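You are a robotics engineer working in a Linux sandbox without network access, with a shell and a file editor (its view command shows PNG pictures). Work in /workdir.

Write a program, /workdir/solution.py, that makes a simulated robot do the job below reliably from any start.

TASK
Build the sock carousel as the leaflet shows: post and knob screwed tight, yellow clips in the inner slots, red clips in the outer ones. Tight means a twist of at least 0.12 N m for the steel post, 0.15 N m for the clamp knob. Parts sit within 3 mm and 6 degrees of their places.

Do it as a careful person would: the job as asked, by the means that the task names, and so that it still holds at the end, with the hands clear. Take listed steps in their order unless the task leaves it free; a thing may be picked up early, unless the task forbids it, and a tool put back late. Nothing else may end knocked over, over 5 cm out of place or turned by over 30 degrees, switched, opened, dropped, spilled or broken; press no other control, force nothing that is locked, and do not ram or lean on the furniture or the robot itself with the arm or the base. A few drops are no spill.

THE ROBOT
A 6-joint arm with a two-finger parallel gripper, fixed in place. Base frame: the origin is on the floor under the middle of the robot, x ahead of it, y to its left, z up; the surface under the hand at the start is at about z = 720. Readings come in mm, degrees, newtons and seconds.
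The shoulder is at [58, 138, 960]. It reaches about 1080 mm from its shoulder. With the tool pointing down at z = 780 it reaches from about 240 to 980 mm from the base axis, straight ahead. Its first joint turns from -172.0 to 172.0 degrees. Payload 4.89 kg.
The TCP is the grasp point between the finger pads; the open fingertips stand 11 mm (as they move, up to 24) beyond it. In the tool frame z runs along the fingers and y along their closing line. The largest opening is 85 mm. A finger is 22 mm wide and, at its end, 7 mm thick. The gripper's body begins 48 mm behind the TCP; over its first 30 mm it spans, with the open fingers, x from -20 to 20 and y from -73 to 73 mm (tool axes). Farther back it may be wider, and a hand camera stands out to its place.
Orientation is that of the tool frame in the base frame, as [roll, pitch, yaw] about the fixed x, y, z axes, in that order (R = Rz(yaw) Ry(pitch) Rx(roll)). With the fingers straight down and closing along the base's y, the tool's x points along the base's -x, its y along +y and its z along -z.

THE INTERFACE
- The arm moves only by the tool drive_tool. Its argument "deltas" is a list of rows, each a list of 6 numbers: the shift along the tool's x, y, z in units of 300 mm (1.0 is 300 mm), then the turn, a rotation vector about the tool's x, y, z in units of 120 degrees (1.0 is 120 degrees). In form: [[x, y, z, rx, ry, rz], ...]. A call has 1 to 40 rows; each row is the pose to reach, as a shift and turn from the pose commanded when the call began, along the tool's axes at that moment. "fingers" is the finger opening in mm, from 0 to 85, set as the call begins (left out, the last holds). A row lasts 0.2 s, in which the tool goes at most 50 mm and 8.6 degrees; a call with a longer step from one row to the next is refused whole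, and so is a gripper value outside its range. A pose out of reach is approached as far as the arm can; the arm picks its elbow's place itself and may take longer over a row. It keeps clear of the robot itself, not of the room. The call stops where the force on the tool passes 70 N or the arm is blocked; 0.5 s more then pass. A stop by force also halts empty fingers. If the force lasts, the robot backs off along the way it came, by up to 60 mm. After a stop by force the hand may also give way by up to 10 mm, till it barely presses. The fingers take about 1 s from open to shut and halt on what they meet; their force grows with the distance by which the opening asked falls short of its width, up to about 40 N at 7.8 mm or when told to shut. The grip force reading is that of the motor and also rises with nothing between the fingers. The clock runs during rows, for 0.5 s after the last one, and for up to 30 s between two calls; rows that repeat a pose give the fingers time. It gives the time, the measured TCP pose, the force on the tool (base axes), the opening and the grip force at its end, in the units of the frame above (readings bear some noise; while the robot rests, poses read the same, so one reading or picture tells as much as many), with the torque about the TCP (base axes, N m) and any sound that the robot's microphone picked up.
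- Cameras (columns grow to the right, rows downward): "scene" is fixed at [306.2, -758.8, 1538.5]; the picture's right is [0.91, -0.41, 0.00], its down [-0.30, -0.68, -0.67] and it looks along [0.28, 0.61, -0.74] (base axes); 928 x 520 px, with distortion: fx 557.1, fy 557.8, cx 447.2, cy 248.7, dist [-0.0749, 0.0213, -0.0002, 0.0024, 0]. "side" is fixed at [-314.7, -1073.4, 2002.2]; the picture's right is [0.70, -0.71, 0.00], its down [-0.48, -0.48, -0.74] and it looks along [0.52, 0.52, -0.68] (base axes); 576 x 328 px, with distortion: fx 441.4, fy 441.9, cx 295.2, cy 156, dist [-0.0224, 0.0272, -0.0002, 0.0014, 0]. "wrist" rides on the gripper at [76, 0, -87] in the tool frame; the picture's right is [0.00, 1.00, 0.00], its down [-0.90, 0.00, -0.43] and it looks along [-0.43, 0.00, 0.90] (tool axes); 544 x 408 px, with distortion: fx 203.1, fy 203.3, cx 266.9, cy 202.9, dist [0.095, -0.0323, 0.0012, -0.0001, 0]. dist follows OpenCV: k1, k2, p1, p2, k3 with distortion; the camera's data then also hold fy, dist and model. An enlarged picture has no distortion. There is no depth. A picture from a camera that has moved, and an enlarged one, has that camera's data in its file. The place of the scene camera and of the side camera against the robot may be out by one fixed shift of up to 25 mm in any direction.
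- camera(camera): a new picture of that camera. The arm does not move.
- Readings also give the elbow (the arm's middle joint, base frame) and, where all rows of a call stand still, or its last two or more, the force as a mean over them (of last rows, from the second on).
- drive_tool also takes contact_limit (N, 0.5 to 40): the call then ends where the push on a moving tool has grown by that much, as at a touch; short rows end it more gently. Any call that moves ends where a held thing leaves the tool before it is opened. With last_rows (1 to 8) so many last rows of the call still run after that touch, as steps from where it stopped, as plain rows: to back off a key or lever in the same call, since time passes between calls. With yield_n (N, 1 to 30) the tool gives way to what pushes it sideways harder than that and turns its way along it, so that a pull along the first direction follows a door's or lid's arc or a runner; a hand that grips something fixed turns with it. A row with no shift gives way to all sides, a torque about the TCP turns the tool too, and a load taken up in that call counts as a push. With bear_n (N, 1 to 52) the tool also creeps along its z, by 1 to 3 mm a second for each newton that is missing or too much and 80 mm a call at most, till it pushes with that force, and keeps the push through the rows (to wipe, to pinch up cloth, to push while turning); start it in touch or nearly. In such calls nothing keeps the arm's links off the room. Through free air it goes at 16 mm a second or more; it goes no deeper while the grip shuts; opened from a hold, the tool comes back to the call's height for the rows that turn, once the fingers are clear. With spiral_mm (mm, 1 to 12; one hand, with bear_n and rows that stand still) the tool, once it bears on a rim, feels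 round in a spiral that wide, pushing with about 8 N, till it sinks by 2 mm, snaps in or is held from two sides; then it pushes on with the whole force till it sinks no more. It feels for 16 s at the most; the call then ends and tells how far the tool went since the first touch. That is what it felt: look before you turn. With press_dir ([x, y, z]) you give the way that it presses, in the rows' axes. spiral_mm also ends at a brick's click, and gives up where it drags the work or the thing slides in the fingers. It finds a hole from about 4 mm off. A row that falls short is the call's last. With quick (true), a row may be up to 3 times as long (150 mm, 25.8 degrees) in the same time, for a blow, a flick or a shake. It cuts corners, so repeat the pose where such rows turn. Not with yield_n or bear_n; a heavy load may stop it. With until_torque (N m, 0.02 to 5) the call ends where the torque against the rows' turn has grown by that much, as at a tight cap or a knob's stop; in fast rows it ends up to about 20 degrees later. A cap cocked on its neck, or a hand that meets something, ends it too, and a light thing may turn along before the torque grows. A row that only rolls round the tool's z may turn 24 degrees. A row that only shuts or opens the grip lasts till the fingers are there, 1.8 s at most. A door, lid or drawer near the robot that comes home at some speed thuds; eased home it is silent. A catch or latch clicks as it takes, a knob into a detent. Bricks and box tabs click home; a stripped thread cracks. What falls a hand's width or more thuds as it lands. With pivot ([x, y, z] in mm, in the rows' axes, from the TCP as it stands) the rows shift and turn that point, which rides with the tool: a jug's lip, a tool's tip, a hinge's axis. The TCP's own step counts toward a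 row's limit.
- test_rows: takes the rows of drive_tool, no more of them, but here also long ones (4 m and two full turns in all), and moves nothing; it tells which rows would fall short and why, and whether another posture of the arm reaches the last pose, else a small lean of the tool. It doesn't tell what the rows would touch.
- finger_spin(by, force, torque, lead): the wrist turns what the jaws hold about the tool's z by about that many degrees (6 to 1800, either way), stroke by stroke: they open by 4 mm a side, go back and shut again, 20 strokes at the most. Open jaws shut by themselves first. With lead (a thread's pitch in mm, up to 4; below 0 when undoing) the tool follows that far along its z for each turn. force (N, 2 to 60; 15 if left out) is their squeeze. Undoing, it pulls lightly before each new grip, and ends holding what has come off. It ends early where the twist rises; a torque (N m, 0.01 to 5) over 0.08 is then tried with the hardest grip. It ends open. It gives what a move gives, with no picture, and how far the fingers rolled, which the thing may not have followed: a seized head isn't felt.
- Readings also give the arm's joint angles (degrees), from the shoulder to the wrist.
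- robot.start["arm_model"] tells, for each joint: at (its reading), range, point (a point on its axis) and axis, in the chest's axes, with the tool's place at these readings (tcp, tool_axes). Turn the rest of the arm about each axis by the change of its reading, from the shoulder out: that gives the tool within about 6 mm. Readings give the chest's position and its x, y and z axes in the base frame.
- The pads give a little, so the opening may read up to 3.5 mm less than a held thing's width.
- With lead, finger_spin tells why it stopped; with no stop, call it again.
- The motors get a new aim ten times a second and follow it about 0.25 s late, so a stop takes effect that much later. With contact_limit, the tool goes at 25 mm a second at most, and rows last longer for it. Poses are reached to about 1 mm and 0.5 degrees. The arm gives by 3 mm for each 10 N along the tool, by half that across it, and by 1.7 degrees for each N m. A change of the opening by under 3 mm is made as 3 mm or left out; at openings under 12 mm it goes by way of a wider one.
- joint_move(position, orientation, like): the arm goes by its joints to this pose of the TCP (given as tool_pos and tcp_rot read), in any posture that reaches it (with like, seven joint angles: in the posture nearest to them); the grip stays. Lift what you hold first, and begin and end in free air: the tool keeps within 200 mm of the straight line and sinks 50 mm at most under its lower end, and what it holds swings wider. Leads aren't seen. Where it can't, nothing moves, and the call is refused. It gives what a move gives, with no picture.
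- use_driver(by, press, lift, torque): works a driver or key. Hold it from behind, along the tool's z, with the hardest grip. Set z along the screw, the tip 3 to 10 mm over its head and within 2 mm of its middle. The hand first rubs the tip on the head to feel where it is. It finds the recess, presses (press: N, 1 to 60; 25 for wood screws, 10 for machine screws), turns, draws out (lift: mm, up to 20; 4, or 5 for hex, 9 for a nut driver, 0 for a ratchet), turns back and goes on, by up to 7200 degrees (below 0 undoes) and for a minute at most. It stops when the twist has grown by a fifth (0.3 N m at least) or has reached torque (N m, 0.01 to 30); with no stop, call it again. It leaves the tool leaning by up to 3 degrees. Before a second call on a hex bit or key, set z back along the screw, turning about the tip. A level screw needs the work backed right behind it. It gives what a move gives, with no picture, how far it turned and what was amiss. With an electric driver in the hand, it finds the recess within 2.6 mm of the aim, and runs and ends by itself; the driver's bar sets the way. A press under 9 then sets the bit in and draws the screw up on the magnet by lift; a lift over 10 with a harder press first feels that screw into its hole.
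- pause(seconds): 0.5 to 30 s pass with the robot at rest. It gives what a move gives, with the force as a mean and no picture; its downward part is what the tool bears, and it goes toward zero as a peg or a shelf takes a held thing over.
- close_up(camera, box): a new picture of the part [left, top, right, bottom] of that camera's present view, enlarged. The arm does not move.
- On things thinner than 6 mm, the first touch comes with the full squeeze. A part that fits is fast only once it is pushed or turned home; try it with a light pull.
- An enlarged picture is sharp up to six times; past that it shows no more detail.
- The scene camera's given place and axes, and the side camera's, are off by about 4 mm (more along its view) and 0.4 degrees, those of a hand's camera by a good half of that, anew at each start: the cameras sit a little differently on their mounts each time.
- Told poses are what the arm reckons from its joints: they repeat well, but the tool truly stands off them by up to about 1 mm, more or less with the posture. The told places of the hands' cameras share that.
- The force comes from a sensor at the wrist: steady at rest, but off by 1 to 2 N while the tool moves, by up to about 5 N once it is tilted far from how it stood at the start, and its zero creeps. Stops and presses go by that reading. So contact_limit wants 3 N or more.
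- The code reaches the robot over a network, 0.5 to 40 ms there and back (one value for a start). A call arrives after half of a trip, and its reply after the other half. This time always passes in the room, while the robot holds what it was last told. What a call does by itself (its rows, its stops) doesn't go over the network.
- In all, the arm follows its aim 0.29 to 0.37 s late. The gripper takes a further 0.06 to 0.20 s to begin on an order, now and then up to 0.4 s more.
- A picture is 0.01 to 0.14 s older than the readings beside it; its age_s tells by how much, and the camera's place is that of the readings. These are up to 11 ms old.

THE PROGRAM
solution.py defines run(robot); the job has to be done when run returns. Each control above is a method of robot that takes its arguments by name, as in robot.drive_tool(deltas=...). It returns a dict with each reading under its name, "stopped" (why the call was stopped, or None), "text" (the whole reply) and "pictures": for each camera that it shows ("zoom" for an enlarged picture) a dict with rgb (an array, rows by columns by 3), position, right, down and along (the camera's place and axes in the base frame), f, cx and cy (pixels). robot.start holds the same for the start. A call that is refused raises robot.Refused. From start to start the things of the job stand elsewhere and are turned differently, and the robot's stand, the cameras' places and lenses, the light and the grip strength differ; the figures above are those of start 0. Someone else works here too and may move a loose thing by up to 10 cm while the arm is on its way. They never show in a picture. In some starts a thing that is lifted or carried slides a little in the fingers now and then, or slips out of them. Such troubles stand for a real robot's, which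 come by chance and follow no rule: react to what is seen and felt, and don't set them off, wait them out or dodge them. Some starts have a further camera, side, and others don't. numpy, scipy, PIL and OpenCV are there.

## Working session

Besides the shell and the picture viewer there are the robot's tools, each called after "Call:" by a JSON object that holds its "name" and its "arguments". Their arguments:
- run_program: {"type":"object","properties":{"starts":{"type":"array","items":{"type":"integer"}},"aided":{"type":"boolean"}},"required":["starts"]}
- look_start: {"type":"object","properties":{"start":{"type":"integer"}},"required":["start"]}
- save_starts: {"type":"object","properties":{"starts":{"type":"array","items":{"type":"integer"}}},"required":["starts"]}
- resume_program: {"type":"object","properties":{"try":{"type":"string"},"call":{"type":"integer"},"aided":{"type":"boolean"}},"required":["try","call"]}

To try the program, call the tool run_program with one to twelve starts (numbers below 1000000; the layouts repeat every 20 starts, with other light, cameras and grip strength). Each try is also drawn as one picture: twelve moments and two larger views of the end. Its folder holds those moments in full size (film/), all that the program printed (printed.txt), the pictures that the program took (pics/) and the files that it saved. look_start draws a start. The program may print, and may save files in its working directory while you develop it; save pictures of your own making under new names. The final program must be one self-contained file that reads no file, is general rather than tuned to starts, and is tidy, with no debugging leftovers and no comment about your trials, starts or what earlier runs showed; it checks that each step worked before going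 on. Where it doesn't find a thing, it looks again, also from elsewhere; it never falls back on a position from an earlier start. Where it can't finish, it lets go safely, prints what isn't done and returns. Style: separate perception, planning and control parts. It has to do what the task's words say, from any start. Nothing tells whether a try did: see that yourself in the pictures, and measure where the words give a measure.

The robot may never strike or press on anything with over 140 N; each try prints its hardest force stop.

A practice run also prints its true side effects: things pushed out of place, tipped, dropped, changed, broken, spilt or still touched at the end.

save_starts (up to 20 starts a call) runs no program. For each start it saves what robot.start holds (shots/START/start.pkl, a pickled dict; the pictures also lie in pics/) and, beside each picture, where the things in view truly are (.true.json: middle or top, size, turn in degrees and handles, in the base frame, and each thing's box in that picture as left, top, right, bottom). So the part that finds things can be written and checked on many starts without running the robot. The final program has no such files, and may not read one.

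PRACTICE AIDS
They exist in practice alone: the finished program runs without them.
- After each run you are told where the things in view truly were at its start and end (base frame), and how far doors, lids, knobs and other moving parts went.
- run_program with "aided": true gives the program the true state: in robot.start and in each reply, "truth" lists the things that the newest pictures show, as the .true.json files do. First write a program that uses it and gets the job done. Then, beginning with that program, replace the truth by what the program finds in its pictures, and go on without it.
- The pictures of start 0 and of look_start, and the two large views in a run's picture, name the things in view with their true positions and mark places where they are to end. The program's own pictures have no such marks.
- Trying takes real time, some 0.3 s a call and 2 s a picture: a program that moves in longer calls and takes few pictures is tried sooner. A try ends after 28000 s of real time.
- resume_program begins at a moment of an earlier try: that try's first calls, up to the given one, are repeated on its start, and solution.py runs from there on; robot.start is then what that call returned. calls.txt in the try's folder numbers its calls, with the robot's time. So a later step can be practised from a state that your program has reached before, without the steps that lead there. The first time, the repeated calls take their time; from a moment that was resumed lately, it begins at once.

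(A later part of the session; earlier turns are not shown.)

View /workdir/runs/037_start156/film.png

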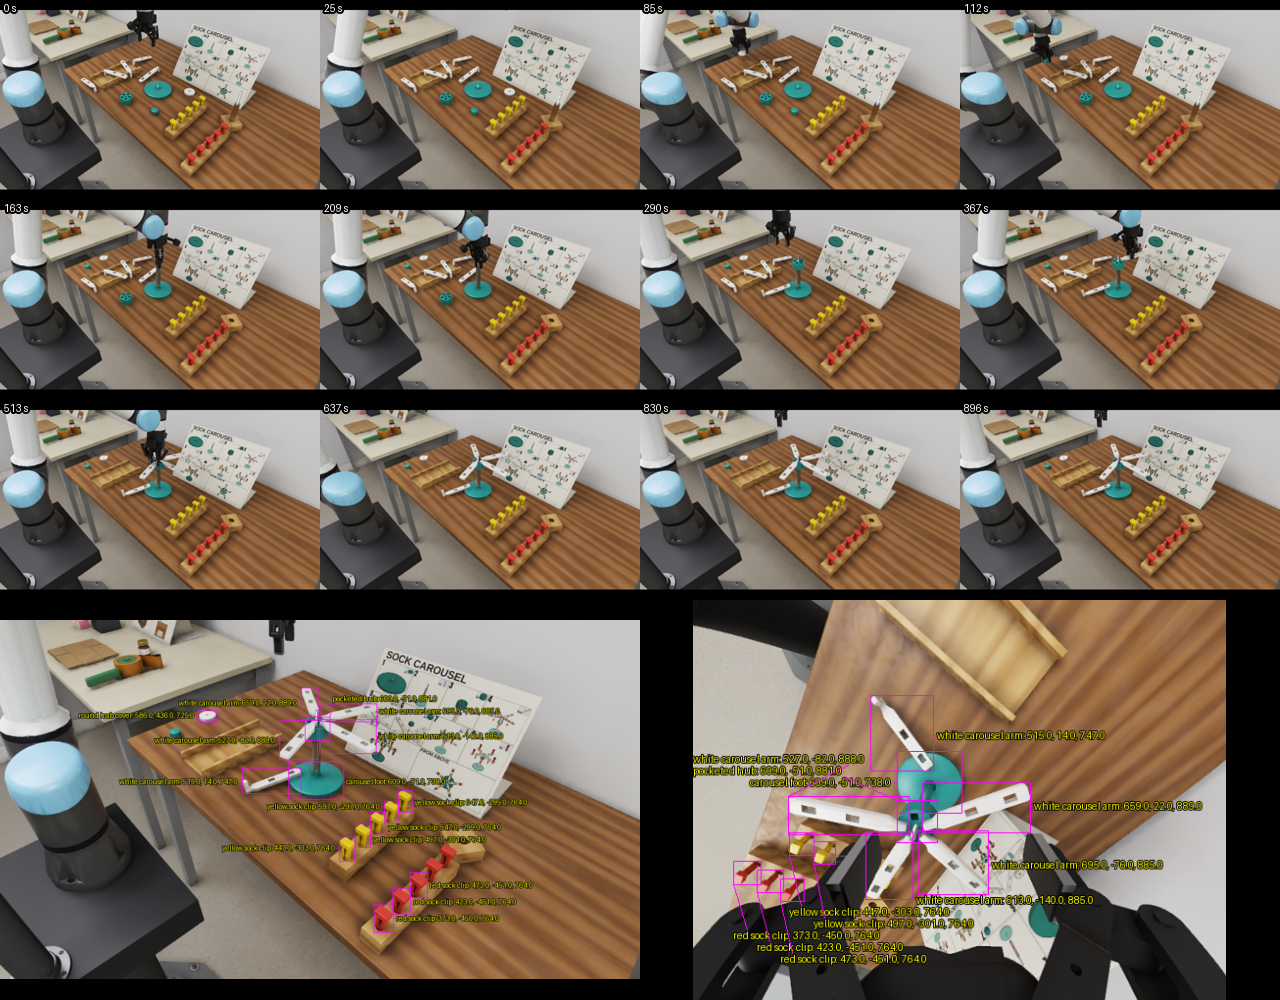

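```bash
cd /workdir && wc -l src/* && cat src/g_job.py
```

```text
   173 src/a_geometry.py
   168 src/b_parts.py
   457 src/c_perception.py
   554 src/d_planning.py
   184 src/e_control.py
   291 src/f_scout.py
   365 src/g_job.py
  2192 total


# ======================================================================================
# The job
# ======================================================================================
Joint = collections.namedtuple("Joint", "bearer rise thread play aside push")
Joint.__doc__ = """How a part goes in: on what, how deep, how much of that is thread, how far short it may come to
rest, how far to one side it waits while its place is looked at, and the force that ends the push."""
JOINTS = {POST: Joint(FOOT, 12, 5, 8, 35, 5), HUB: Joint(POST, 64, 0, 3, 38, 8), ARM: Joint(HUB, 26, 0, 3.5, 20, 3.5),
          COVER: Joint(POST, 22, 0, 3.5, 36, 6), KNOB: Joint(COVER, 12, 7.5, 10, 25, 5),
          YELLOW_CLIP: Joint(ARM, 64, 0, 3, 14, 5), RED_CLIP: Joint(ARM, 64, 0, 3, 14, 5)}
TIGHT, AMPLE = {POST: 0.12, KNOB: 0.15}, 0.29       # N m: the twist that is asked for, and the one aimed at
TAPS = sorted(itertools.product(1.6 * np.arange(-2, 4), (0, 1.6, -1.6)),     # spots at which an arm's peg is tried
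              key=lambda spot: np.hypot(spot[0] - 0.6, 1.5 * spot[1]))
STROKE = 162.0                                      # the last joint turns from minus to plus this angle


class Job:
    """The steps of the leaflet, each checked before the next."""
    MOST_IN_A_ROW, MOST_TROUBLES = 7, 30

    def __init__(self, robot):
        self.hand, self.world = Hand(robot, Lens()), World(Reach(robot.start))
        self.mover = Mover(self.hand, self.world)
        self.scout = Scout(self.mover)
        self.tight, self.inspected = set(), False

    def steps_left(self):
        """What is still to be done, as names and calls."""
        steps = [] if self.world.all(FOOT) else [("find the parts", self.scout.first_survey)]
        for shape, count in PARTS.items():
            missing = count - len(self.world.all(shape, fitted=True))
            steps += missing * [(f"fit the {shape.name}", functools.partial(self.fit_part, shape))]
            if shape in (POST, KNOB) and shape not in self.tight:
                steps.append((f"screw the {shape.name} tight", functools.partial(self.screw, shape)))
        return steps + ([] if self.inspected else [("check the carousel", self.inspect)])

    def work(self):
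        """Takes the steps in turn; after a trouble it looks the table over and tries again."""
        in_a_row = troubles = 0
        while self.steps_left() and in_a_row < self.MOST_IN_A_ROW and troubles < self.MOST_TROUBLES:
            try:
                if in_a_row and self.world.all(FOOT):
                    self.recover(in_a_row)
                self.steps_left()[0][1]()
                in_a_row = 0
            except Trouble as trouble:
                in_a_row, troubles = in_a_row + 1, troubles + 1
                print(f"Trying again, since {trouble}.")

    def recover(self, in_a_row):
        """Finds everything anew; a part that is not on the table may be in its place after all."""
        if in_a_row > 2:
            self.mover.rise()
        if self.mover.holds() and in_a_row > 1:
            self.put_down()
        self.scout.survey()
        shape = next((shape for shape in PARTS if len(self.world.all(shape, fitted=True)) < PARTS[shape]), None)
        if shape and not self.mover.held and (in_a_row > 2 or len(self.world.all(shape)) < PARTS[shape]):
            places = {tuple(goal.p.round()): goal for goal in self.goals(shape)}
            for goal in places.values():
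                self.accept(shape, goal)

    def inspect(self):
        amiss = self.scout.inspect()
        for thing in amiss:
            self.world.things.remove(thing)
        if amiss:
            raise Trouble(f"a {amiss[0].shape.name} is no longer in its place")
        self.inspected = True

    def finish(self):
        """Leaves the hand empty and clear of everything, and tells how the job stands."""
        with contextlib.suppress(Trouble):
            if self.mover.holds():
                self.put_down()
        with contextlib.suppress(Trouble):
            self.mover.withdraw()
        left = collections.Counter(name for name, _ in self.steps_left())
        print("Not done: " + ", ".join(f"{name} ({count})" for name, count in left.items()) if left
              else "The carousel is built.")

    # ---------------------------------------------------------------- fitting one part
    def goals(self, shape):
        """The poses in which a part can go onto the carousel as it stands."""
        world = self.world
        if shape is ARM:
            goals = [world.all(HUB, fitted=True)[0].pose @ pocket for pocket in POCKETS]
        elif shape in CLIP_SLOTS:
            goals = [arm.pose @ upright(CLIP_SLOTS[shape] * X, turn)
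                     for arm in world.all(ARM, fitted=True) for turn in (0, 180)]
        else:
            bearer = (world.all(POST, fitted=True) or world.all(FOOT))[0]
            axis = bearer.pose(bearer.shape.corners[:, 2].max() * Z) * (1, 1, 0)
            height = world.level + {POST: POST_SEAT, HUB: HUB_SEAT, COVER: COVER_SEAT, KNOB: KNOB_SEAT}[shape]
            ahead = world.reach.roll(Pose(axis + height * Z, pointing_down(0)))
            goals = [upright(axis + height * Z, ahead + yaw) for yaw in range(0, 360, shape.period or 15)]
        taken = [thing.pose.p for thing in world.all(shape, fitted=True)]
        return [goal for goal in goals if all(np.linalg.norm(goal.p - p) > 11 for p in taken)]

    def fit_part(self, shape):
        world = self.world
        if shape is POST and not self.mover.held:
            self.make_room([])
            for thing in world.all(COVER) + world.all(KNOB):
                if world.is_overshadowed(thing) and self.pick_up(thing):
                    self.put_down(world.spare_pose(thing, self.mover.in_hand, self.mover.grip.width))
        for _ in range(5):
            route = None if self.mover.held else self.fetch(shape)
            if route and not route.final:
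                self.put_down(route.goal)
            elif self.mover.grip.fits and self.seat(shape):
                return
            else:
                self.put_down()
        raise Trouble(f"the {shape.name} can't be gripped the right way")

    def fetch(self, shape):
        """Picks up a loose part by a grip that suits its next stop; looks closer or makes room if there is none."""
        foot = self.world.all(FOOT)[0]
        loose = sorted(self.world.all(shape, fitted=False),
                       key=lambda thing: np.linalg.norm(thing.marks - foot.middle, axis=1).min())
        for remedy, anyhow in ((None, False), (self.scout.sight_all, False), (self.make_room, False), (None, True)):
            if remedy:
                remedy(loose)
            for thing in loose:
                if route := self.pick_up(thing, anyhow):
                    return route
        raise Trouble(f"no {shape.name} can be picked up")

    def pick_up(self, thing, anyhow=False):
        """Gives the route for which the thing is now held, or None if there is none."""
        world, mover, views = self.world, self.mover, []
        for _ in range(4):
            planned = thing.pose
            route = world.route(thing, self.goals(thing.shape), JOINTS[thing.shape].rise, anyhow)
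            if route is None:
                break
            mover.travel(planned @ route.grip.tool @ Pose(-HOVER * Z), route.opening)
            views = self.scout.sight(thing, views)
            tool = thing.pose @ route.grip.tool
            if (max(tool.apart(planned @ route.grip.tool)) < 7
                    and world.obstacles(thing).clearance(tool, route.opening) > 0):
                mover.take(thing, route.grip, tool)
                world.things.remove(thing)
                if thing.shape is POST:
                    world.doubted.append(Thing(POST, thing.pose))
                self.hand.move(self.hand.tool.shifted(LIFT * Z), step=20)
                mover.check_hold()
                self.scout.sight_in_hand()
                return route
        return None

    def put_down(self, planned=None):
        """Sets the thing in hand down as planned or, failing that, as its grip allows."""
        hand, mover, world, thing = self.hand, self.mover, self.world, self.mover.held
        pose = planned and world.fitting([planned], mover.in_hand, mover.grip.width, 0)
        if pose is None:
            world.shunned.append((thing.shape, mover.grip))
            pose = world.spare_pose(thing, mover.in_hand, mover.grip.width)
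        if pose is None:
            raise Trouble(f"there is no place to set the {thing.shape.name} down")
        mover.travel(pose.shifted(40 * Z) @ mover.in_hand.inv())
        self.scout.sight_in_hand()
        hand.move(pose.shifted(12 * Z) @ mover.in_hand.inv())
        hand.move(pose.shifted(-2.5 * Z) @ mover.in_hand.inv(), step=2, contact_limit=3)
        mover.check_hold()
        thing.pose = mover.held_pose
        mover.let_go()
        world.things.append(thing)

    def seat(self, shape):
        """Puts the part in hand into its place, lets go and checks it; False if its grip does not allow that."""
        for attempt in range(4):
            goal = self.line_up(shape)
            if goal is None:
                return False
            if self.insert(shape, goal, feel=shape.is_round or shape in CLIP_SLOTS and attempt > 0):
                released = self.mover.held_pose
                self.mover.let_go()
                if shape is ARM and released.p[2] > goal.p[2] + JOINTS[ARM].play:
                    self.press_home(released, goal)
                if not self.accept(shape, goal):
                    raise Trouble(f"the {shape.name} is not seen in its place")
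                return True
        raise Trouble(f"the {shape.name} does not go in")

    def line_up(self, shape):
        """Holds the part beside its place and measures both in one picture; gives its goal as it is seen."""
        world, mover, joint, goal = self.world, self.mover, JOINTS[shape], None
        for _ in range(3):
            believed = mover.in_hand
            goal = world.fitting(self.goals(shape), believed, mover.grip.width, joint.rise)
            if goal is None:
                break
            bearer = min(world.all(joint.bearer, fitted=True), key=lambda thing: np.linalg.norm(thing.middle - goal.p))
            mouth = goal((joint.rise + shape.corners[:, 2].min()) * Z)
            marks = bearer.cloud[np.linalg.norm(bearer.cloud - mouth, axis=1) < 35]
            marks = bearer.marks if shape is POST else marks
            above = goal @ Pose((joint.rise + 24) * Z) @ believed.inv()
            beside = world.waiting_pose(above, joint.aside, marks, shape, believed, self.hand.gap)
            if beside is None:
                return None
            mover.travel(beside)
            self.scout.sight_joint(bearer, marks)
            goal = min(self.goals(shape), key=lambda other: sum(other.apart(goal)))
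            if max(believed.apart(mover.in_hand)) < 5:
                break
        return goal

    def insert(self, shape, goal, feel):
        """Pushes the part in, or draws it back if it does not go; tells whether the hand is done with it.

        An arm would swing in the fingers if it were rubbed about on the hub, so its peg taps for the pocket;
        a peg that wedges is left there, as drawing it back would lift the hub.
        """
        hand, mover, joint, axis = self.hand, self.mover, JOINTS[shape], goal.R[:, 2]
        plane = axes_from(axis, np.cross(axis, hand.tool.R[:, 0]))

        def tool_at(height, spot=(0, 0)):
            return goal.shifted(plane @ (*spot, height)) @ mover.in_hand.inv()

        def short():
            return (mover.held_pose.p - goal.p) @ axis

        def is_at_mouth():
            return mover.holds() and abs(short() - joint.rise) < 5

        def press(spot):
            ends = [hand.tool.shifted(2.5 * axis * is_at_mouth())]
            ends += [tool_at(height, spot) for height in (joint.rise + 3, joint.rise - 4, -2)]
            legs = [hand.line(end, step, start) for start, end, step in zip(ends, ends[1:], (3, 1, 5))]
            hand.follow(sum(legs, ends[:1]) + ends[-1:], contact_limit=joint.push)

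        hand.move(tool_at(joint.rise + 14), tool_at(joint.rise + 9), step=15)
        for number, spot in enumerate(TAPS if shape is ARM else TAPS[:1]):
            if is_at_mouth() if number else mover.holds():
                press(spot)
        if mover.holds() and joint.play < short() < joint.rise - 5:
            hand.move(hand.tool.shifted(-(short() + 3) * axis), step=3, contact_limit=10, yield_n=2)
        elif feel and is_at_mouth() and joint.play < short():
            hand.feel_in(-axis, 3, 9)
        if not mover.holds():
            return True
        is_in = -8 < short() < joint.play
        if shape is ARM and -8 < short() < joint.rise - 5:
            is_in = (self.scout.sight_in_hand(floor=goal.p[2] - 9) and short() < joint.rise - 8
                     and np.linalg.norm((mover.held_pose.p - goal.p)[:2]) < 8)
        if not is_in:
            hand.move(hand.tool.shifted((joint.rise + 24 - short()) * axis), step=15)
        return is_in or not mover.holds()

    def press_home(self, released, goal):
        """Presses an arm that stands too high down by its root, with the shut fingertips."""
        hand, reach = self.hand, self.world.reach
        tool = reach.rolled(Pose(goal(2 * X) + finger_tip(0) * Z, pointing_down(0)), reach.roll(hand.tool))
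        with self.world.including(Thing(ARM, released)):
            self.mover.travel(tool.shifted(HOVER * Z), 0)
        hand.move(tool.shifted(35 * Z))
        for force in (8, 20):
            hand.move(tool.shifted(-2 * Z), step=3, contact_limit=force)
            if is_home := hand.tool.p[2] < tool.p[2] + JOINTS[ARM].play:
                break
        self.mover.back_off()
        hand.set_fingers(50)
        if not is_home:
            raise Trouble("the arm's peg does not go home")

    def accept(self, shape, goal):
        """Takes a part as fitted if it is seen at its goal; tells whether it is."""
        thing = Thing(shape, goal.shifted(JOINTS[shape].thread * Z))
        with self.world.including(thing):
            fit = self.scout.confirm(thing)
        if fit is not None:
            thing.fitted, thing.pose = True, upright(goal.p, fit.pose.yaw) if shape is ARM else thing.pose
            self.world.things.append(thing)
            if shape is HUB:
                self.scout.find_turn([self.hand.view(thing.marks)])
        return fit is not None

    # ---------------------------------------------------------------- screwing
    def screw(self, shape):
        """Runs the post or the knob down its thread, stroke by stroke, and tightens it."""
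        hand, mover, reach = self.hand, self.mover, self.world.reach
        thing = self.world.all(shape, fitted=True)[0]
        width, height = (22, POST_LENGTH + PALM + 2) if shape is POST else (33, 3.5 + finger_tip(33))
        seat, opening = self.world.level + (POST_SEAT if shape is POST else KNOB_SEAT), width + 9
        axes = reach.rolled(Pose(thing.pose.p + height * Z, pointing_down(0)), -STROKE).R
        mover.travel(Pose(thing.pose.p + (height + 55) * Z, axes), opening)
        self.scout.sight_crest()
        hand.move(Pose(thing.pose.p + (height + 45) * Z, axes), Pose(thing.pose.p + height * Z, axes), step=5,
                  contact_limit=4)
        for _ in range(14):
            if abs(hand.set_fingers(0) - width) > 3:
                break
            before, left = reach.roll(hand.tool), max(thing.pose.p[2] - seat, 0)
            sink = min(THREAD_LEAD * (STROKE - before) / 360, left)
            met = not hand.roll(STROKE - before, sink, 23 if left > 3.5 else 12, until_torque=0.13)
            sink *= (reach.roll(hand.tool) - before) / (STROKE - before)
            if met and left - sink > 3.5:
                hand.roll(-STROKE - reach.roll(hand.tool), -sink)
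                continue
            thing.pose = thing.pose.shifted(-sink * Z)
            hand.set_fingers(opening)
            if (met or left - sink < 0.1) and self.tighten(opening) > TIGHT[shape] + 0.03:
                self.tight.add(shape)
                break
            hand.roll(-STROKE - reach.roll(hand.tool))
        hand.set_fingers(opening)
        mover.back_off()
        if shape not in self.tight:
            raise Trouble(f"the {shape.name} does not come tight")
        thing.pose.p[2] = seat
        if shape is KNOB:
            self.scout.find_carousel_again()

    def tighten(self, opening):
        """Turns on in small steps from a fresh grip; gives the greatest twist before the fingers slid or stopped."""
        hand, most = self.hand, 0.0
        if self.world.reach.roll(hand.tool) > 90:
            hand.roll(-108)
        rest = hand.torque[2]
        hand.set_fingers(0)
        for step in range(14):
            most = max(most, hand.torque[2] - rest) if hand.roll(4, step=2, until_torque=AMPLE) else AMPLE
            if most >= AMPLE or step > 2 and most < 0.07:
                break
        hand.set_fingers(opening)
        return most

    # ---------------------------------------------------------------- moving the carousel
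    def make_room(self, wanted):
        """Carries the carousel to where it is out of the wanted things' way, if there is a better place."""
        for _ in range(3):
            site, over = self.world.better_site(wanted) or (None, 0)
            route = None if site is None else self.world.carrying_route(site)
            if route is None or not self.carry(route, site, over):
                break

    def carry(self, route, site, over):
        """Lifts the carousel to a site, or lets the bare foot skim the table; tells whether it came along at all."""
        world, mover, hand, handle = self.world, self.mover, self.hand, self.world.handle()
        mover.travel(handle.pose @ route.grip.tool @ Pose(-HOVER * Z), route.opening)
        self.scout.sight_crest()
        laden, skims = hand.force[2] - 8, handle.shape is FOOT and not over
        deeper = 3 * (handle.shape is COVER)        # its rim is low, so the tips go down to the arms
        mover.take(handle, route.grip, handle.pose.shifted(-deeper * Z) @ route.grip.tool)
        start, up, shift = hand.tool, (8 if skims else over + 14) * Z, (site - world.all(FOOT)[0].pose.p) * (1, 1, 0)
        if hand.move(start.shifted(up), step=4) and hand.force[2] < laden:
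            hand.move(start.shifted(up + shift), step=5, contact_limit=15 if skims else 4)
        if hand.force[2] < laden:
            hand.move(hand.tool.shifted((start.p - hand.tool.p) * Z - 10 * Z), step=3, contact_limit=12)
        moved = (hand.tool.p - start.p) * (1, 1, 0)
        world.move_carousel(Pose(moved))
        mover.let_go()
        self.scout.find_carousel_again()
        return np.linalg.norm(moved) > 5


def run(robot):
    job = Job(robot)
    try:
        job.work()
    finally:
        job.finish()
```

```bash
cd /workdir && cat src/d_planning.py
```

```text
# ======================================================================================
# Planning
# ======================================================================================
HOVER = 70.0        # how far the hand stands back from a grip while it looks
LIFT = 55.0         # how far a thing is raised once it is gripped
ROOM = 20.0         # clearance kept on the way
SAG = 10.0          # further clearance for a load, which may slide down


class Reach:
    """The arm's kinematics, with the elbow up and the wrist as it starts."""
    ROLL_LIMIT = 166.0

    def __init__(self, start):
        model = start["arm_model"]
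        chest = Pose(start["chest position"], np.transpose(start["chest axes"]))
        points, axes = chest(model["point"]), np.array(model["axis"]) @ chest.R.T
        self.base = points[0]
        self.sides = (points - self.base) @ axes[1]
        flat = points - np.outer(self.sides, axes[1])
        self.upper, self.fore = np.linalg.norm(flat[3] - flat[1]), np.linalg.norm(flat[4] - flat[3])
        self.wrist = abs((points[6] - points[5]) @ axes[5])
        self.hand = (chest(model["tcp"]) - points[5]) @ axes[6]

    def posture(self, p, R):
        """The wrist's two corners, the arm's plane, its span and the last joint's angle, for many poses at once."""
        wrist = p - self.hand * R[..., 2]
        out = wrist - self.base
        swing = np.arctan2(out[..., 1], out[..., 0]) - np.arcsin(
            np.minimum(self.sides[5] / np.hypot(out[..., 0], out[..., 1]), 1))
        across = np.stack([-np.sin(swing), np.cos(swing), 0 * swing], -1)
        back = np.cross(across, R[..., 2])
        bend = np.linalg.norm(back, axis=-1)
        corner = wrist + self.wrist * back / np.maximum(bend, 1e-6)[..., None]
        span = np.linalg.norm(corner - self.sides[5] * across - self.base, axis=-1)
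        roll = np.degrees(np.arctan2(-(back * R[..., 1]).sum(-1), (back * R[..., 0]).sum(-1)))
        return Posture(wrist, corner, across, bend, span, roll)

    def strain(self, p, R):
        """0 for an easy pose, more towards the arm's limits, and inf beyond them."""
        posture, longest = self.posture(p, R), self.upper + self.fore - 10
        able = (posture.span < longest) & (posture.span > 230) & (posture.bend > 0.45)
        effort = 3 * ramp(posture.span, longest - 50, longest) + 2 * ramp(posture.bend, 0.8, 0.45)
        effort = effort + 2 * ramp(abs(posture.roll), 130, self.ROLL_LIMIT) + (posture.roll / 150) ** 2
        return np.where(able & (abs(posture.roll) < self.ROLL_LIMIT), effort, np.inf)

    def reaches(self, tool, spare=0.0):
        posture = self.posture(tool.p, tool.R)
        return 220 < posture.span < self.upper + self.fore - 4 - spare and posture.bend > 0.4

    def roll(self, tool):
        return float(self.posture(tool.p, tool.R).roll)

    def rolled(self, tool, roll):
        """The same place and direction of the tool, with the last joint at this angle."""
        return tool @ upright((0, 0, 0), roll - self.roll(tool))

    def links(self, tool):
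        """The arm's links, each as two ends and a radius."""
        wrist, corner, across, _, span, _ = self.posture(tool.p, tool.R)
        end = corner - (self.sides[5] - self.sides[4]) * across
        line = unit(end - self.sides[4] * across - self.base)
        along = min((self.upper ** 2 - self.fore ** 2 + span ** 2) / (2 * span), self.upper)
        elbow = self.base + along * line + np.sqrt(self.upper ** 2 - along ** 2) * np.cross(line, across)
        return [(tool(-175 * Z), wrist - 15 * tool.R[:, 2], 45), (wrist, corner, 48), (corner, end - 12 * across, 50),
                (end, elbow + self.sides[3] * across, 48),
                (elbow + self.sides[1] * across, self.base + self.sides[1] * across, 62)]

    def sweep(self, start, goal):
        """Closely spaced poses from one to another, round the base, with the last joint turning evenly."""
        rolls = self.roll(start), self.roll(goal)
        a, b = start.p - self.base, goal.p - self.base
        count = int(max(np.linalg.norm(b - a) / 14, abs(rolls[1] - rolls[0]) / 2.5,
                        angle_between(start.R[:, 2], goal.R[:, 2]) / 2.5)) + 1
        poses = []
        for share in np.linspace(0, 1, count + 1)[1:]:
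            def between(first, last):
                return first + share * (last - first)

            radius, turn = between(np.hypot(*a[:2]), np.hypot(*b[:2])), between(bearing(a), bearing(b))
            along = between(rotation((turn - bearing(a)) * Z) @ start.R[:, 2],
                            rotation((turn - bearing(b)) * Z) @ goal.R[:, 2])
            tool = Pose(self.base + radius * heading(turn) + between(a[2], b[2]) * Z,
                        axes_from(along, heading(turn + 90)))
            poses.append(self.rolled(tool, between(*rolls)))
        return poses


Posture = collections.namedtuple("Posture", "wrist corner across bend span roll")
Grip = collections.namedtuple("Grip", "tool width dislike fits", defaults=[True])
Grip.__doc__ = """The tool's pose in a part's frame, the part's width there, what speaks against this grip, and
whether it leaves free what goes into the joint."""
Route = collections.namedtuple("Route", "cost grip opening goal final")


def pinches(shape, width, face, spots, leans, depths, turns=(0,), frame=Pose(), sides=(1,), dislike=0.0):
    """Grips that close along the frame's y on a face (a rectangle in its x and z).

    The fingers come from above, leaning about y, and reach a depth beyond each spot (x, z).
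    """
    tip, face = finger_tip(width), rectangle(*face).astype(np.float32)
    pad = np.insert(rectangle(-11, 11, tip - 36, tip), 1, 0, axis=1)
    boxes = np.vstack([finger_boxes(width + 1.5), BODY_BOXES + [[-3.0], [3.0]]])
    found = []
    for (x, z), lean, depth, side in itertools.product(spots, leans, depths, sides):
        along = rotation(lean * Y) @ -Z
        tool = Pose(np.array([x, 0, z]) + along * (depth - tip), axes_from(along, side * Y))
        area = cv2.intersectConvexConvex(pad.dot(tool.R.T)[:, ::2].astype(np.float32) + tool.p[::2].astype(np.float32),
                                         face)[0]
        if area > 25 and box_distance((frame @ tool).inv()(shape.cloud), boxes) > 0:
            found.append((frame @ tool, area))
    most = max((area for _, area in found), default=0)
    return [Grip(upright((0, 0, 0), turn) @ tool, width, dislike + min(0.8 * (most / area - 1), 5))
            for tool, area in found for turn in turns]


def cover_grips(turns):
    """Grips across the cover; for a long reach, slanted ones that take it with a corner of the pads."""
    face, grips = (-3, 3, 1, 9), []
    for x in (0, -6, 6):
        grips += pinches(COVER, 56, face, [(x, 5)], np.arange(-40, 41, 8), (3.2, 1.5, -0.5), turns, dislike=abs(x) / 8)
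    for lean in range(26, 51, 8):
        cos, sin, _ = heading(lean)
        spot = 1 - 11 * cos, 1.6 + 11 * sin
        grips += pinches(COVER, 56, face, [spot], [lean], [0], turns, sides=(1, -1), dislike=3)
    return grips


def arm_grips():
    leans, grips = np.arange(-180, 180, 15) + 0.0, []
    for along, side in itertools.product((33, 48, 70, 94, 128), (1, -1)):
        dislike = (along - 33) / 18 + 4 * (side < 0)
        grips += pinches(ARM, 24, (22, 141, -10, 0), [(along, -5)], np.append(leans, (5, -5, 10, -10)), (8, 3, -2, -6),
                         sides=(side,), dislike=dislike)
        grips += pinches(ARM, 10, (22, 141, -12, 12), [(along, 0)], leans, (9, 2), sides=(side,),
                         frame=Pose(-5 * Z, rotation(90 * X)), dislike=dislike + 4)
    return grips


def clip_grips(shape):
    """Grips on the head, from above or slanted to clear both the table and the arm; on the body, just to move it."""
    grips = []
    for width, half, turn, dislike in ((18, 12.9, 0, 0), (26, 8.9, 90, 3)):
        face, frame = (2 - half, half - 2, 1, 11), upright((0, 0, 0), turn)
        grips += pinches(shape, width, face, [(0, 6)], np.arange(-40, 41, 10), (4, 0), (0, 180), frame, dislike=dislike)
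        for lean, spare in itertools.product(range(40, 91, 5), (2, 3.5)):
            cos, sin, _ = heading(lean)
            grips += pinches(shape, width, face, [(half - spare - 11 * cos, 1.3 + 11 * sin)], [-lean], [0], (0, 180),
                             frame, (1, -1), dislike + 4 - spare / 2)
    for width, half, turn in ((10, 8, 0), (16, 5, 90)):
        grips += [grip._replace(fits=False) for grip in pinches(
            shape, width, (-half, half, -54, -2), [(0, -17), (0, -38)], np.arange(-180, 180, 22.5), (half - 2, 0),
            (0, 180), upright((0, 0, 0), turn), dislike=3)]
    return grips


@functools.lru_cache(None)
def grips_of(shape):
    """All the ways to hold a shape, and what speaks against each."""
    around, every_way, slanted = np.arange(0, 360, 15), np.arange(-180, 180, 15) + 0.0, np.arange(-40, 41, 8) + 0.0
    grips = {
        FOOT: lambda: pinches(FOOT, 8, (-3, 3, 24, 36), [(0, 30)], slanted, (4.5, 1), around),
        POST: lambda: pinches(POST, 8, (-3, 3, 122, 183), [(0, 150)], every_way, (12,), around)
        + pinches(POST, 8, (-3, 3, 122, 183), [(0, 180)], (0, -10, 10), (24, 14, 5.5), around, dislike=1)
        + pinches(POST, 22, (-3, 3, 0, 120), [(0, 100)], every_way, (8, 3), around),
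        HUB: lambda: pinches(HUB, 58, (-3, 3, 1, 31), [(0, 18)], every_way, (9, 4), around),
        COVER: lambda: cover_grips(around),
        KNOB: lambda: pinches(KNOB, 33, (-5, 5, 4, 17), [(0, 11)], every_way, (8, 5, 2), range(0, 360, 36))
        + pinches(KNOB, 34.5, (-5, 5, 4, 17), [(0, 11)], every_way, (5, 2), range(18, 360, 36), dislike=2),
        ARM: arm_grips,
    }.get(shape, lambda: clip_grips(shape))()
    return grips, np.array([grip.dislike for grip in grips])


class Obstacles:
    """The table and the things on it, as far as they are in the way."""
    HAND_CORES = np.array([(0, 0, -110, 36), (0, 45, -72, 18), (0, -45, -72, 18), (50, 0, -102, 19),
                           (84, 0, -102, 19), (0, 0, -175, 45), (0, 0, -225, 45)], float)

    def __init__(self, things, level, reach):
        self.level, self.reach = level, reach
        points = np.vstack([thing.cloud for thing in things] + [[0, 0, -1000.0]])
        self.points = points[np.argsort(points[:, 2])]
        self.tree, self.heights = cKDTree(self.points), self.points[:, 2].copy()

    def over(self, height):
        return self.points[np.searchsorted(self.heights, height):]

    def clearance(self, tool, gap, load=None):
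        """The room round the hand, the arm and a load (points in the tool's frame)."""
        boxes = np.vstack([finger_boxes(gap), BODY_BOXES + [[-4.0], [4.0]]])
        lowest = tool.p[2] + (boxes * tool.R[2]).min(1).sum(1).min()
        room = min(lowest - self.level, 1.5 * ROOM)
        if room < -2:
            return room
        near = self.over(lowest - room)
        near = tool.inv()(near[abs(near[:, 1] - tool.p[1]) < 200])
        near = near[((near > boxes[:, 0].min(0) - room - 2) & (near < boxes[:, 1].max(0) + room + 2)).all(1)]
        room = min(room, box_distance(near, boxes))
        for a, b, radius in self.reach.links(tool):
            near = self.over(min(a[2], b[2]) - radius - 8 - room)[::4]
            room = min(room, segment_distance(near, a, b).min(initial=a[2] - self.level) - radius - 8)
        if load is not None:
            points = tool(load)
            room = min(room, self.tree.query(points, distance_upper_bound=2 * ROOM)[0].min() - SAG,
                       points[:, 2].min() - self.level - SAG)
        return room

    def crowd(self, tool):
        """A quick test of whether something lies well inside the hand, there or on its way up."""
        centres = tool(self.HAND_CORES[:, :3]) + np.outer((0, 60, 120), Z)[:, None]
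        return (self.tree.query(centres, distance_upper_bound=45)[0] < self.HAND_CORES[:, 3]).any()

    def overhang(self, points):
        """Whether anything is in the way of points that rise."""
        high = self.over(points[:, 2].max() + 25)
        return len(high) > 0 and cKDTree(high[:, :2]).query(points[::3, :2])[0].min() < 9

    def above(self, tool, height):
        """The pose raised to a height, and drawn in as far as the arm needs."""
        raised = tool.shifted(max(height - tool.p[2], 0) * Z)
        inward = -heading(bearing(tool.p - self.reach.base))
        for _ in range(30 if raised.p[2] > tool.p[2] else 0):
            if self.reach.reaches(raised, 15):
                break
            raised = raised.shifted(10 * inward)
        return raised

    def ascents(self, tool):
        """Ways to get high up from a tight place: a step up, one to the side, and the rest, leaning out if need be."""
        across = heading(bearing(tool.p - self.reach.base) - 90)
        sideways = [0 * X] + [far * heading(turn) for far in (45, 100, 170) for turn in range(0, 360, 45)]
        for aside, up, lean in itertools.product(sideways, (0, 35, 75), (0, 15, 30)):
            raised = tool.shifted(up * Z)
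            beside = raised.shifted(aside)
            yield [tool, raised, beside, self.above(beside.turned(lean * across), self.level + 380)]

    def way(self, start, goal, gap, load=None):
        """The legs of the lowest clear way from one pose to another, or of a high one; None if there is none."""
        ends = [(end.p, self.clearance(end, gap, load) - 1.5) for end in (start, goal)]

        def legs(corners):
            return [self.reach.sweep(a, b) for a, b in zip(corners, corners[1:]) if max(a.apart(b)) > 0.01]

        def is_clear(tool, wanted):
            needed = min([wanted] + [room + 0.2 * max(np.linalg.norm(tool.p - p) - 70, 0) for p, room in ends])
            return self.reach.reaches(tool) and self.clearance(tool, gap, load) >= needed

        def first_clear(ways, wanted):
            return next((corners for corners in ways
                         if all(is_clear(tool, wanted) for leg in legs(corners) for tool in leg[::-2])), None)

        heights = np.arange(min(start.p[2], goal.p[2], self.level + 479), self.level + 480, 35)
        for wanted in (ROOM, 10, 4):
            plain = ([start, self.above(start, height), self.above(goal, height), goal] for height in heights)
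            if corners := first_clear(plain, wanted):
                return legs(corners)
        for wanted in (10, 4):
            up, down = (first_clear(self.ascents(end), wanted) for end in (start, goal))
            if up and down and first_clear([[up[-1], down[-1]]], wanted):
                return legs(up + down[::-1])
        return None


def awkwardness(reach, p, R, rise):
    """The cost of many tool poses, from which the tool must also rise and draw back."""
    lean = np.degrees(np.arccos(np.clip(-R[:, 2, 2], -1, 1)))
    glance = np.degrees(np.arccos(np.clip(-R[:, 2] @ HAND_CAMERA.R[:, 2], -1, 1)))
    cost = (lean / 22) ** 2 + (R[:, 2, 1] / 0.25) ** 2 + (np.maximum(glance - 50, 0) / 15) ** 2
    strain = np.max([reach.strain(p + shift, R) for shift in (0, max(rise + 40, LIFT) * Z, -HOVER * R[..., 2])], axis=0)
< truncated lines 273-289 >
... check(self, number, pose):
        """The cost of the tightness round one grip, and the opening that suits it."""
        tool, width, room = pose @ self.grips[number].tool, self.grips[number].width, self.obstacles.clearance
        hover = tool @ Pose(-HOVER * Z)
        if self.obstacles.crowd(tool) or self.obstacles.crowd(hover) or (shut := room(tool, width)) < 1:
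            return np.inf, None
        overhead = min(room(end.shifted(rise * Z), width + 8) for end in (tool, hover) for rise in (45, 90, 135))
        for opening, cost in ((width + 14, 0), (width + 8, 1)) if overhead > 6 else ():
            opened = min(room(tool @ Pose(-back * Z), opening) for back in (0, 20, 45, HOVER))
            if opened >= 1:
                return cost + 2 * ramp(min(shut + 3, opened), 9, 1) + 2 * ramp(overhead, ROOM, 6), opening
        return np.inf, None

    def best(self, number):
        """The cost, opening and pose that are best for one grip."""
        if number not in self.known:
            best = np.inf, None, None
            for column in np.argsort(self.bound[number])[:8]:
                if self.bound[number, column] + 0.5 >= best[0]:
                    break
                cost, opening = self.check(number, self.poses[column])
                if self.bound[number, column] + cost < best[0]:
                    best = self.bound[number, column] + cost, opening, self.poses[column]
            self.known[number] = best
        return self.known[number]

    def is_open(self, ceiling=np.inf):
        """Whether there is any grip that costs less than a ceiling."""
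        dislike = grips_of(self.shape)[1]
        bound = self.bound.min(1) + dislike
        return any(self.best(number)[0] + dislike[number] < ceiling
                   for number in np.argsort(bound)[:1500] if bound[number] < ceiling)


def transfer(source, target, dislike, ceiling=np.inf, final=True):
    """The cheapest grip that works in two stances."""
    bound = dislike + source.bound.min(1) + target.bound.min(1)
    best, passed = Route(ceiling, None, None, None, final), 0
    for number in np.argsort(bound)[:1500]:
        if bound[number] + 0.5 >= best.cost or passed > 25:
            break
        cost, opening, _ = source.best(number)
        if cost + dislike[number] + target.bound[number].min() < best.cost:
            more, _, goal = target.best(number)
            passed += more < np.inf
            if dislike[number] + cost + more < best.cost:
                best = Route(dislike[number] + cost + more, source.grips[number], opening, goal, final)
    return best


class World:
    """Everything that is known about the table, and the plans that follow from it."""
    REGRIP_COST = 9.0

    def __init__(self, reach):
        self.reach, self.level, self.table, self.things = reach, TABLE_HEIGHT, None, []
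        self.shunned, self.doubted = [], []

    def all(self, shape, fitted=None):
        return [thing for thing in self.things if thing.shape is shape and fitted in (None, thing.fitted)]

    def carousel(self):
        return [thing for thing in self.things if thing.fitted]

    def loose(self):
        return [thing for thing in self.things if thing.shape in PARTS and not thing.fitted]

    @contextlib.contextmanager
    def including(self, thing):
        """Counts a thing among the obstacles for a while."""
        self.things.append(thing)
        try:
            yield
        finally:
            self.things.remove(thing)

    def move_carousel(self, motion):
        for thing in self.carousel():
            thing.pose = motion @ thing.pose

    def settle(self, thing, pose):
        """Takes a new measure of a fitted part, and moves along what must have gone with it."""
        shift = (pose(thing.shape.centre) - thing.middle) * (1, 1, 0)
        if thing.shape is not ARM and np.linalg.norm(shift) > 1.5:
            self.move_carousel(Pose(shift))
        motion = pose @ thing.pose.inv()
        carried = {HUB: (ARM,), ARM: CLIP_SLOTS}.get(thing.shape, ())
        for other in [other for other in self.carousel() if other.shape in carried
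                      and (thing.shape is HUB or np.linalg.norm((other.middle - thing.middle)[:2]) < 60)]:
            other.pose = motion @ other.pose
        thing.pose = pose

    def obstacles(self, *without):
        return Obstacles([thing for thing in self.things if thing not in without], self.level, self.reach)

    def dislike(self, shape):
        """The grips' own costs, and more for those near one that has failed."""
        grips, dislike = grips_of(shape)
        for failed in (grip for other, grip in self.shunned if other is shape):
            dislike = dislike + [4.0 * (np.trace(grip.tool.R.T @ failed.tool.R) > 2.9) for grip in grips]
        return dislike

    def route(self, thing, goals, rise, anyhow=False):
        """How to take a thing to one of its goals or to a place where it can be gripped anew.

        With anyhow, it may be drawn out from under something, and a place need not lead on to a goal at once.
        """
        shape, obstacles, dislike = thing.shape, self.obstacles(thing), self.dislike(thing.shape)
        if obstacles.overhang(thing.cloud) and not anyhow:
            return None
        source, target = Stance(shape, [thing.pose], obstacles), Stance(shape, goals, obstacles, rise)
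        for_fitting = dislike + [0 if grip.fits else np.inf for grip in source.grips]
        best = transfer(source, target, for_fitting)
        total = best.cost
        if total > self.REGRIP_COST + 6 and source.is_open():
            for rank, rest in enumerate(LAYOVERS[shape]):
                for pose in self.layovers(thing, shape.resting(rotation(rest)), 30 if any(rest) else 360):
                    ceiling = total - self.REGRIP_COST
                    layover = Stance(shape, [pose], obstacles)
                    onward = transfer(layover, target, for_fitting, ceiling)
                    later = onward.cost if onward.grip else 60 + 20 * rank if anyhow else np.inf
                    first = later < ceiling and transfer(source, layover, 0.4 * dislike, ceiling - later, False)
                    if first and first.grip:
                        best, total = first, first.cost + later + self.REGRIP_COST
        return best if best.grip else None

    def ground(self, without, margin):
        """Spots on the table at least a margin from its edges, and how far each is from the things on it."""
        spots = np.mgrid[300:900:15, -600:600:15].reshape(2, -1).T.astype(float)
        spots = spots[[cv2.pointPolygonTest(self.table, tuple(spot), True) > margin for spot in spots]]
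        flat = np.vstack([thing.cloud[::2, :2] for thing in self.things if thing not in without])
        return np.insert(spots, 2, self.level, axis=1), cKDTree(flat).query(spots)[0]

    def layovers(self, thing, rest, step=30):
        """Poses in free places of the table in which a thing can be left for a moment."""
        spots, room = self.ground([thing], thing.shape.radius + 25)
        room = np.minimum(room, np.linalg.norm(spots - self.all(FOOT)[0].pose.p, axis=1) - CAROUSEL_RADIUS)
        radius = np.hypot(*spots[:, :2].T)
        worth = np.minimum(room, 150) - 0.4 * np.maximum(abs(radius - 640) - 90, 0)
        worth -= 0.03 * np.linalg.norm(spots - thing.middle, axis=1)
        span, poses = np.linalg.norm(rest(thing.shape.corners)[:, :2], axis=1).max(), []
        for _ in range(2):
            best = worth.argmax()
            worth[np.linalg.norm(spots - spots[best], axis=1) < 150] = -np.inf
            poses += [upright(spots[best], yaw) @ rest for yaw in range(0, 360, step) if span + 8 < room[best]]
        return poses

    def is_overshadowed(self, thing):
        """Whether a loose thing would be hard to get at once the arms are on."""
        others = [other for other in self.things if other is not thing]
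        obstacles = Obstacles(others + [Thing(CROWN, self.all(FOOT)[0].pose)], self.level, self.reach)
        return obstacles.overhang(thing.cloud) or not Stance(thing.shape, [thing.pose], obstacles).is_open(7)

    def fitting(self, poses, in_hand, width, rise):
        """Of some poses for the thing in hand, the one that suits its grip best; None if none does."""
        obstacles, best = self.obstacles(), (np.inf, None)
        for pose in poses:
            tool = pose @ in_hand.inv()
            cost = float(awkwardness(self.reach, tool.p[None], tool.R[None], rise)[0])
            if cost < best[0] and min(obstacles.clearance(tool @ Pose(-back * Z), width + 8)
                                      for back in (0, 25, HOVER)) > -1:
                best = cost, pose
        return best[1]

    def spare_pose(self, thing, in_hand, width):
        """Where the thing in hand can be set down as it is held; None if nowhere."""
        shape = thing.shape
        rests = [shape.resting(rotation(rest)) for rest in LAYOVERS[shape]] + shape.rests
        poses = (self.fitting(self.layovers(thing, rest), in_hand, width, 0) for rest in rests)
        return next((pose for pose in poses if pose is not None), None)

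    def waiting_pose(self, tool, aside, marks, shape, in_hand, gap):
        """A pose near a given one from which the camera sees some marks past the fingers and their load, or None."""
        obstacles, load = self.obstacles(), in_hand(shape.cloud[::3])
        away = upright((0, 0, 0), bearing(marks.mean(0) - tool(HAND_CAMERA.p)))
        best = 0.05, None
        for farther, sideways, up in ((0, 0, 0), (25, 0, 5), (0, 35, 5), (0, -35, 5), (25, 45, 25), (25, -45, 25),
                                      (-90, 0, 15), (-50, 75, 25), (-50, -75, 25), (0, 110, 40), (0, -110, 40)):
            pose = tool.shifted(away((aside + farther, sideways, up)))
            local = pose.inv()(marks)
            seen = HAND_CAMERA.inv()(local)
            hidden = behind_hand(local, gap) | Thing(shape, in_hand).hides(HAND_CAMERA.p, local)
            share = ((abs(seen[:, :2]) < seen[:, 2:] * (1.0, 0.8)).all(1) & ~hidden).mean()
            if share > best[0] + 0.1 and self.reach.reaches(pose, 4) and obstacles.clearance(pose, gap, load) > 4 - SAG:
                best = share, pose
            if best[0] > 0.7 - 0.006 * np.hypot(farther, sideways):
                break
        return best[1]

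    def hindrance(self, spots, wanted):
        """How much the carousel would hinder the job at each spot; only the wanted things can't wait for a move."""
        radius = np.hypot(*spots[:, :2].T)
        cost, later = (np.maximum(radius - 770, 0) / 35) ** 2 + (np.maximum(520 - radius, 0) / 35) ** 2, 0
        for thing in self.loose():
            nearness = ramp(np.linalg.norm((spots - thing.middle)[:, :2], axis=1), 260, 160) ** 2
            cost = cost + nearness * (12 if thing in wanted else 1.0 * (thing.shape is ARM))
            later = later + nearness * 4 * (thing.shape not in (POST, HUB, ARM))
        for thing in self.all(LEAFLET):
            high = thing.cloud[thing.cloud[:, 2] > self.level + 115, :2]
            cost = cost + 20 * ramp(cKDTree(high).query(spots[:, :2])[0], 260, 160) ** 2
        return cost + np.minimum(later, 4)

    def better_site(self, wanted):
        """A place that is worth carrying the carousel to, and how high to lift it on the way; None if none is."""
        here = self.all(FOOT)[0].pose.p
        spots, room = self.ground(self.carousel(), 90)
        far = np.linalg.norm(spots - here, axis=1)
        cost = self.hindrance(spots, wanted) + 2.5 + far / 120 + 1.5 * ramp(room, 110, 82)
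        cost[(room < 82) | (far < 35)] = np.inf
        low = self.obstacles(*self.carousel()).points[::3]
        best = self.hindrance(here[None], wanted)[0], None
        for number in np.argsort(cost)[:300]:
            under = low[segment_distance(low * (1, 1, 0), here * (1, 1, 0), spots[number] * (1, 1, 0)) < 78]
            over = max(under[:, 2].max(initial=0) - self.level, 0)
            if over < 45 and cost[number] + 8 * bool(over) < best[0]:
                best = cost[number] + 8 * bool(over), (spots[number], over)
        return best[1]

    def crest(self):
        """The uppermost of the screwed parts."""
        return (self.all(KNOB, fitted=True) or self.all(POST, fitted=True) or self.all(FOOT))[0]

    def handle(self):
        """The part by which the carousel is carried; the jaws hold the wide cover better than the knob on it."""
        return self.all(COVER, fitted=True)[0] if self.crest().shape is KNOB else self.crest()

    def carrying_route(self, site):
        handle = self.handle()
        goal = handle.pose.shifted((site - self.all(FOOT)[0].pose.p) * (1, 1, 0))
        route = transfer(Stance(handle.shape, [handle.pose], self.obstacles(handle)),
                         Stance(handle.shape, [goal], self.obstacles(*self.carousel())), self.dislike(handle.shape))
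        return route if route.grip else None

    def ground_under(self, thing):
        """The height of the table or, for a thing that lies up on them, of the arms."""
        return self.level + COVER_SEAT * (thing.middle[2] > self.level + HUB_SEAT)

    def blockers(self, thing, eye):
        """The things that may stand between an eye and a thing."""
        return [other for other in self.things if other is not thing and other.shape is not LEAFLET and
                segment_distance(other.middle[None], eye, thing.middle)[0] < other.shape.radius + thing.shape.radius]

    def side_step(self, tool, gap):
        """A pose beside the given one with a free way to it, or None."""
        obstacles = self.obstacles()
        for side in (95, -95, 55, -55):
            way = [tool @ Pose(share * np.array([0, side, -25])) for share in (0.35, 0.7, 1)]
            if all(self.reach.reaches(pose, 4) and obstacles.clearance(pose, gap) > 8 for pose in way):
                return way[-1]
        return None

    def viewpoint(self, point, distance, now, gap, yaws=None, leans=(0, -20, 20, -40), load=None):
        """A pose near the present one from which the hand camera sees a point, or None."""
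        obstacles, ray = self.obstacles(), unit((-0.3, 0, 1))
        facing = bearing(-now.R[:, 0])
        yaws = facing + np.array([0, 30, -30, 60, -60, 100, -100, 140, -140, 180]) if yaws is None else yaws
        for farther, lean, yaw in itertools.product((0, 60, 140), leans, yaws):
            R = pointing_down(yaw) @ rotation(lean * Y)
            tool = Pose(point - R @ (HAND_CAMERA.p + (distance + farther) * ray), R)
            if self.reach.strain(tool.p, R) < np.inf and obstacles.clearance(tool, gap, load) > 15:
                return tool
        return None


LAYOVERS = {POST: [(0, 0, 0)], HUB: [(0, 0, 0), ON_SIDE, OVER], ARM: [(0, 10.4, 0), (0, -90, 0)], COVER: [(0, 0, 0)],
            KNOB: [(0, 0, 0), ON_SIDE, OVER], YELLOW_CLIP: CLIP_RESTS, RED_CLIP: CLIP_RESTS}
```

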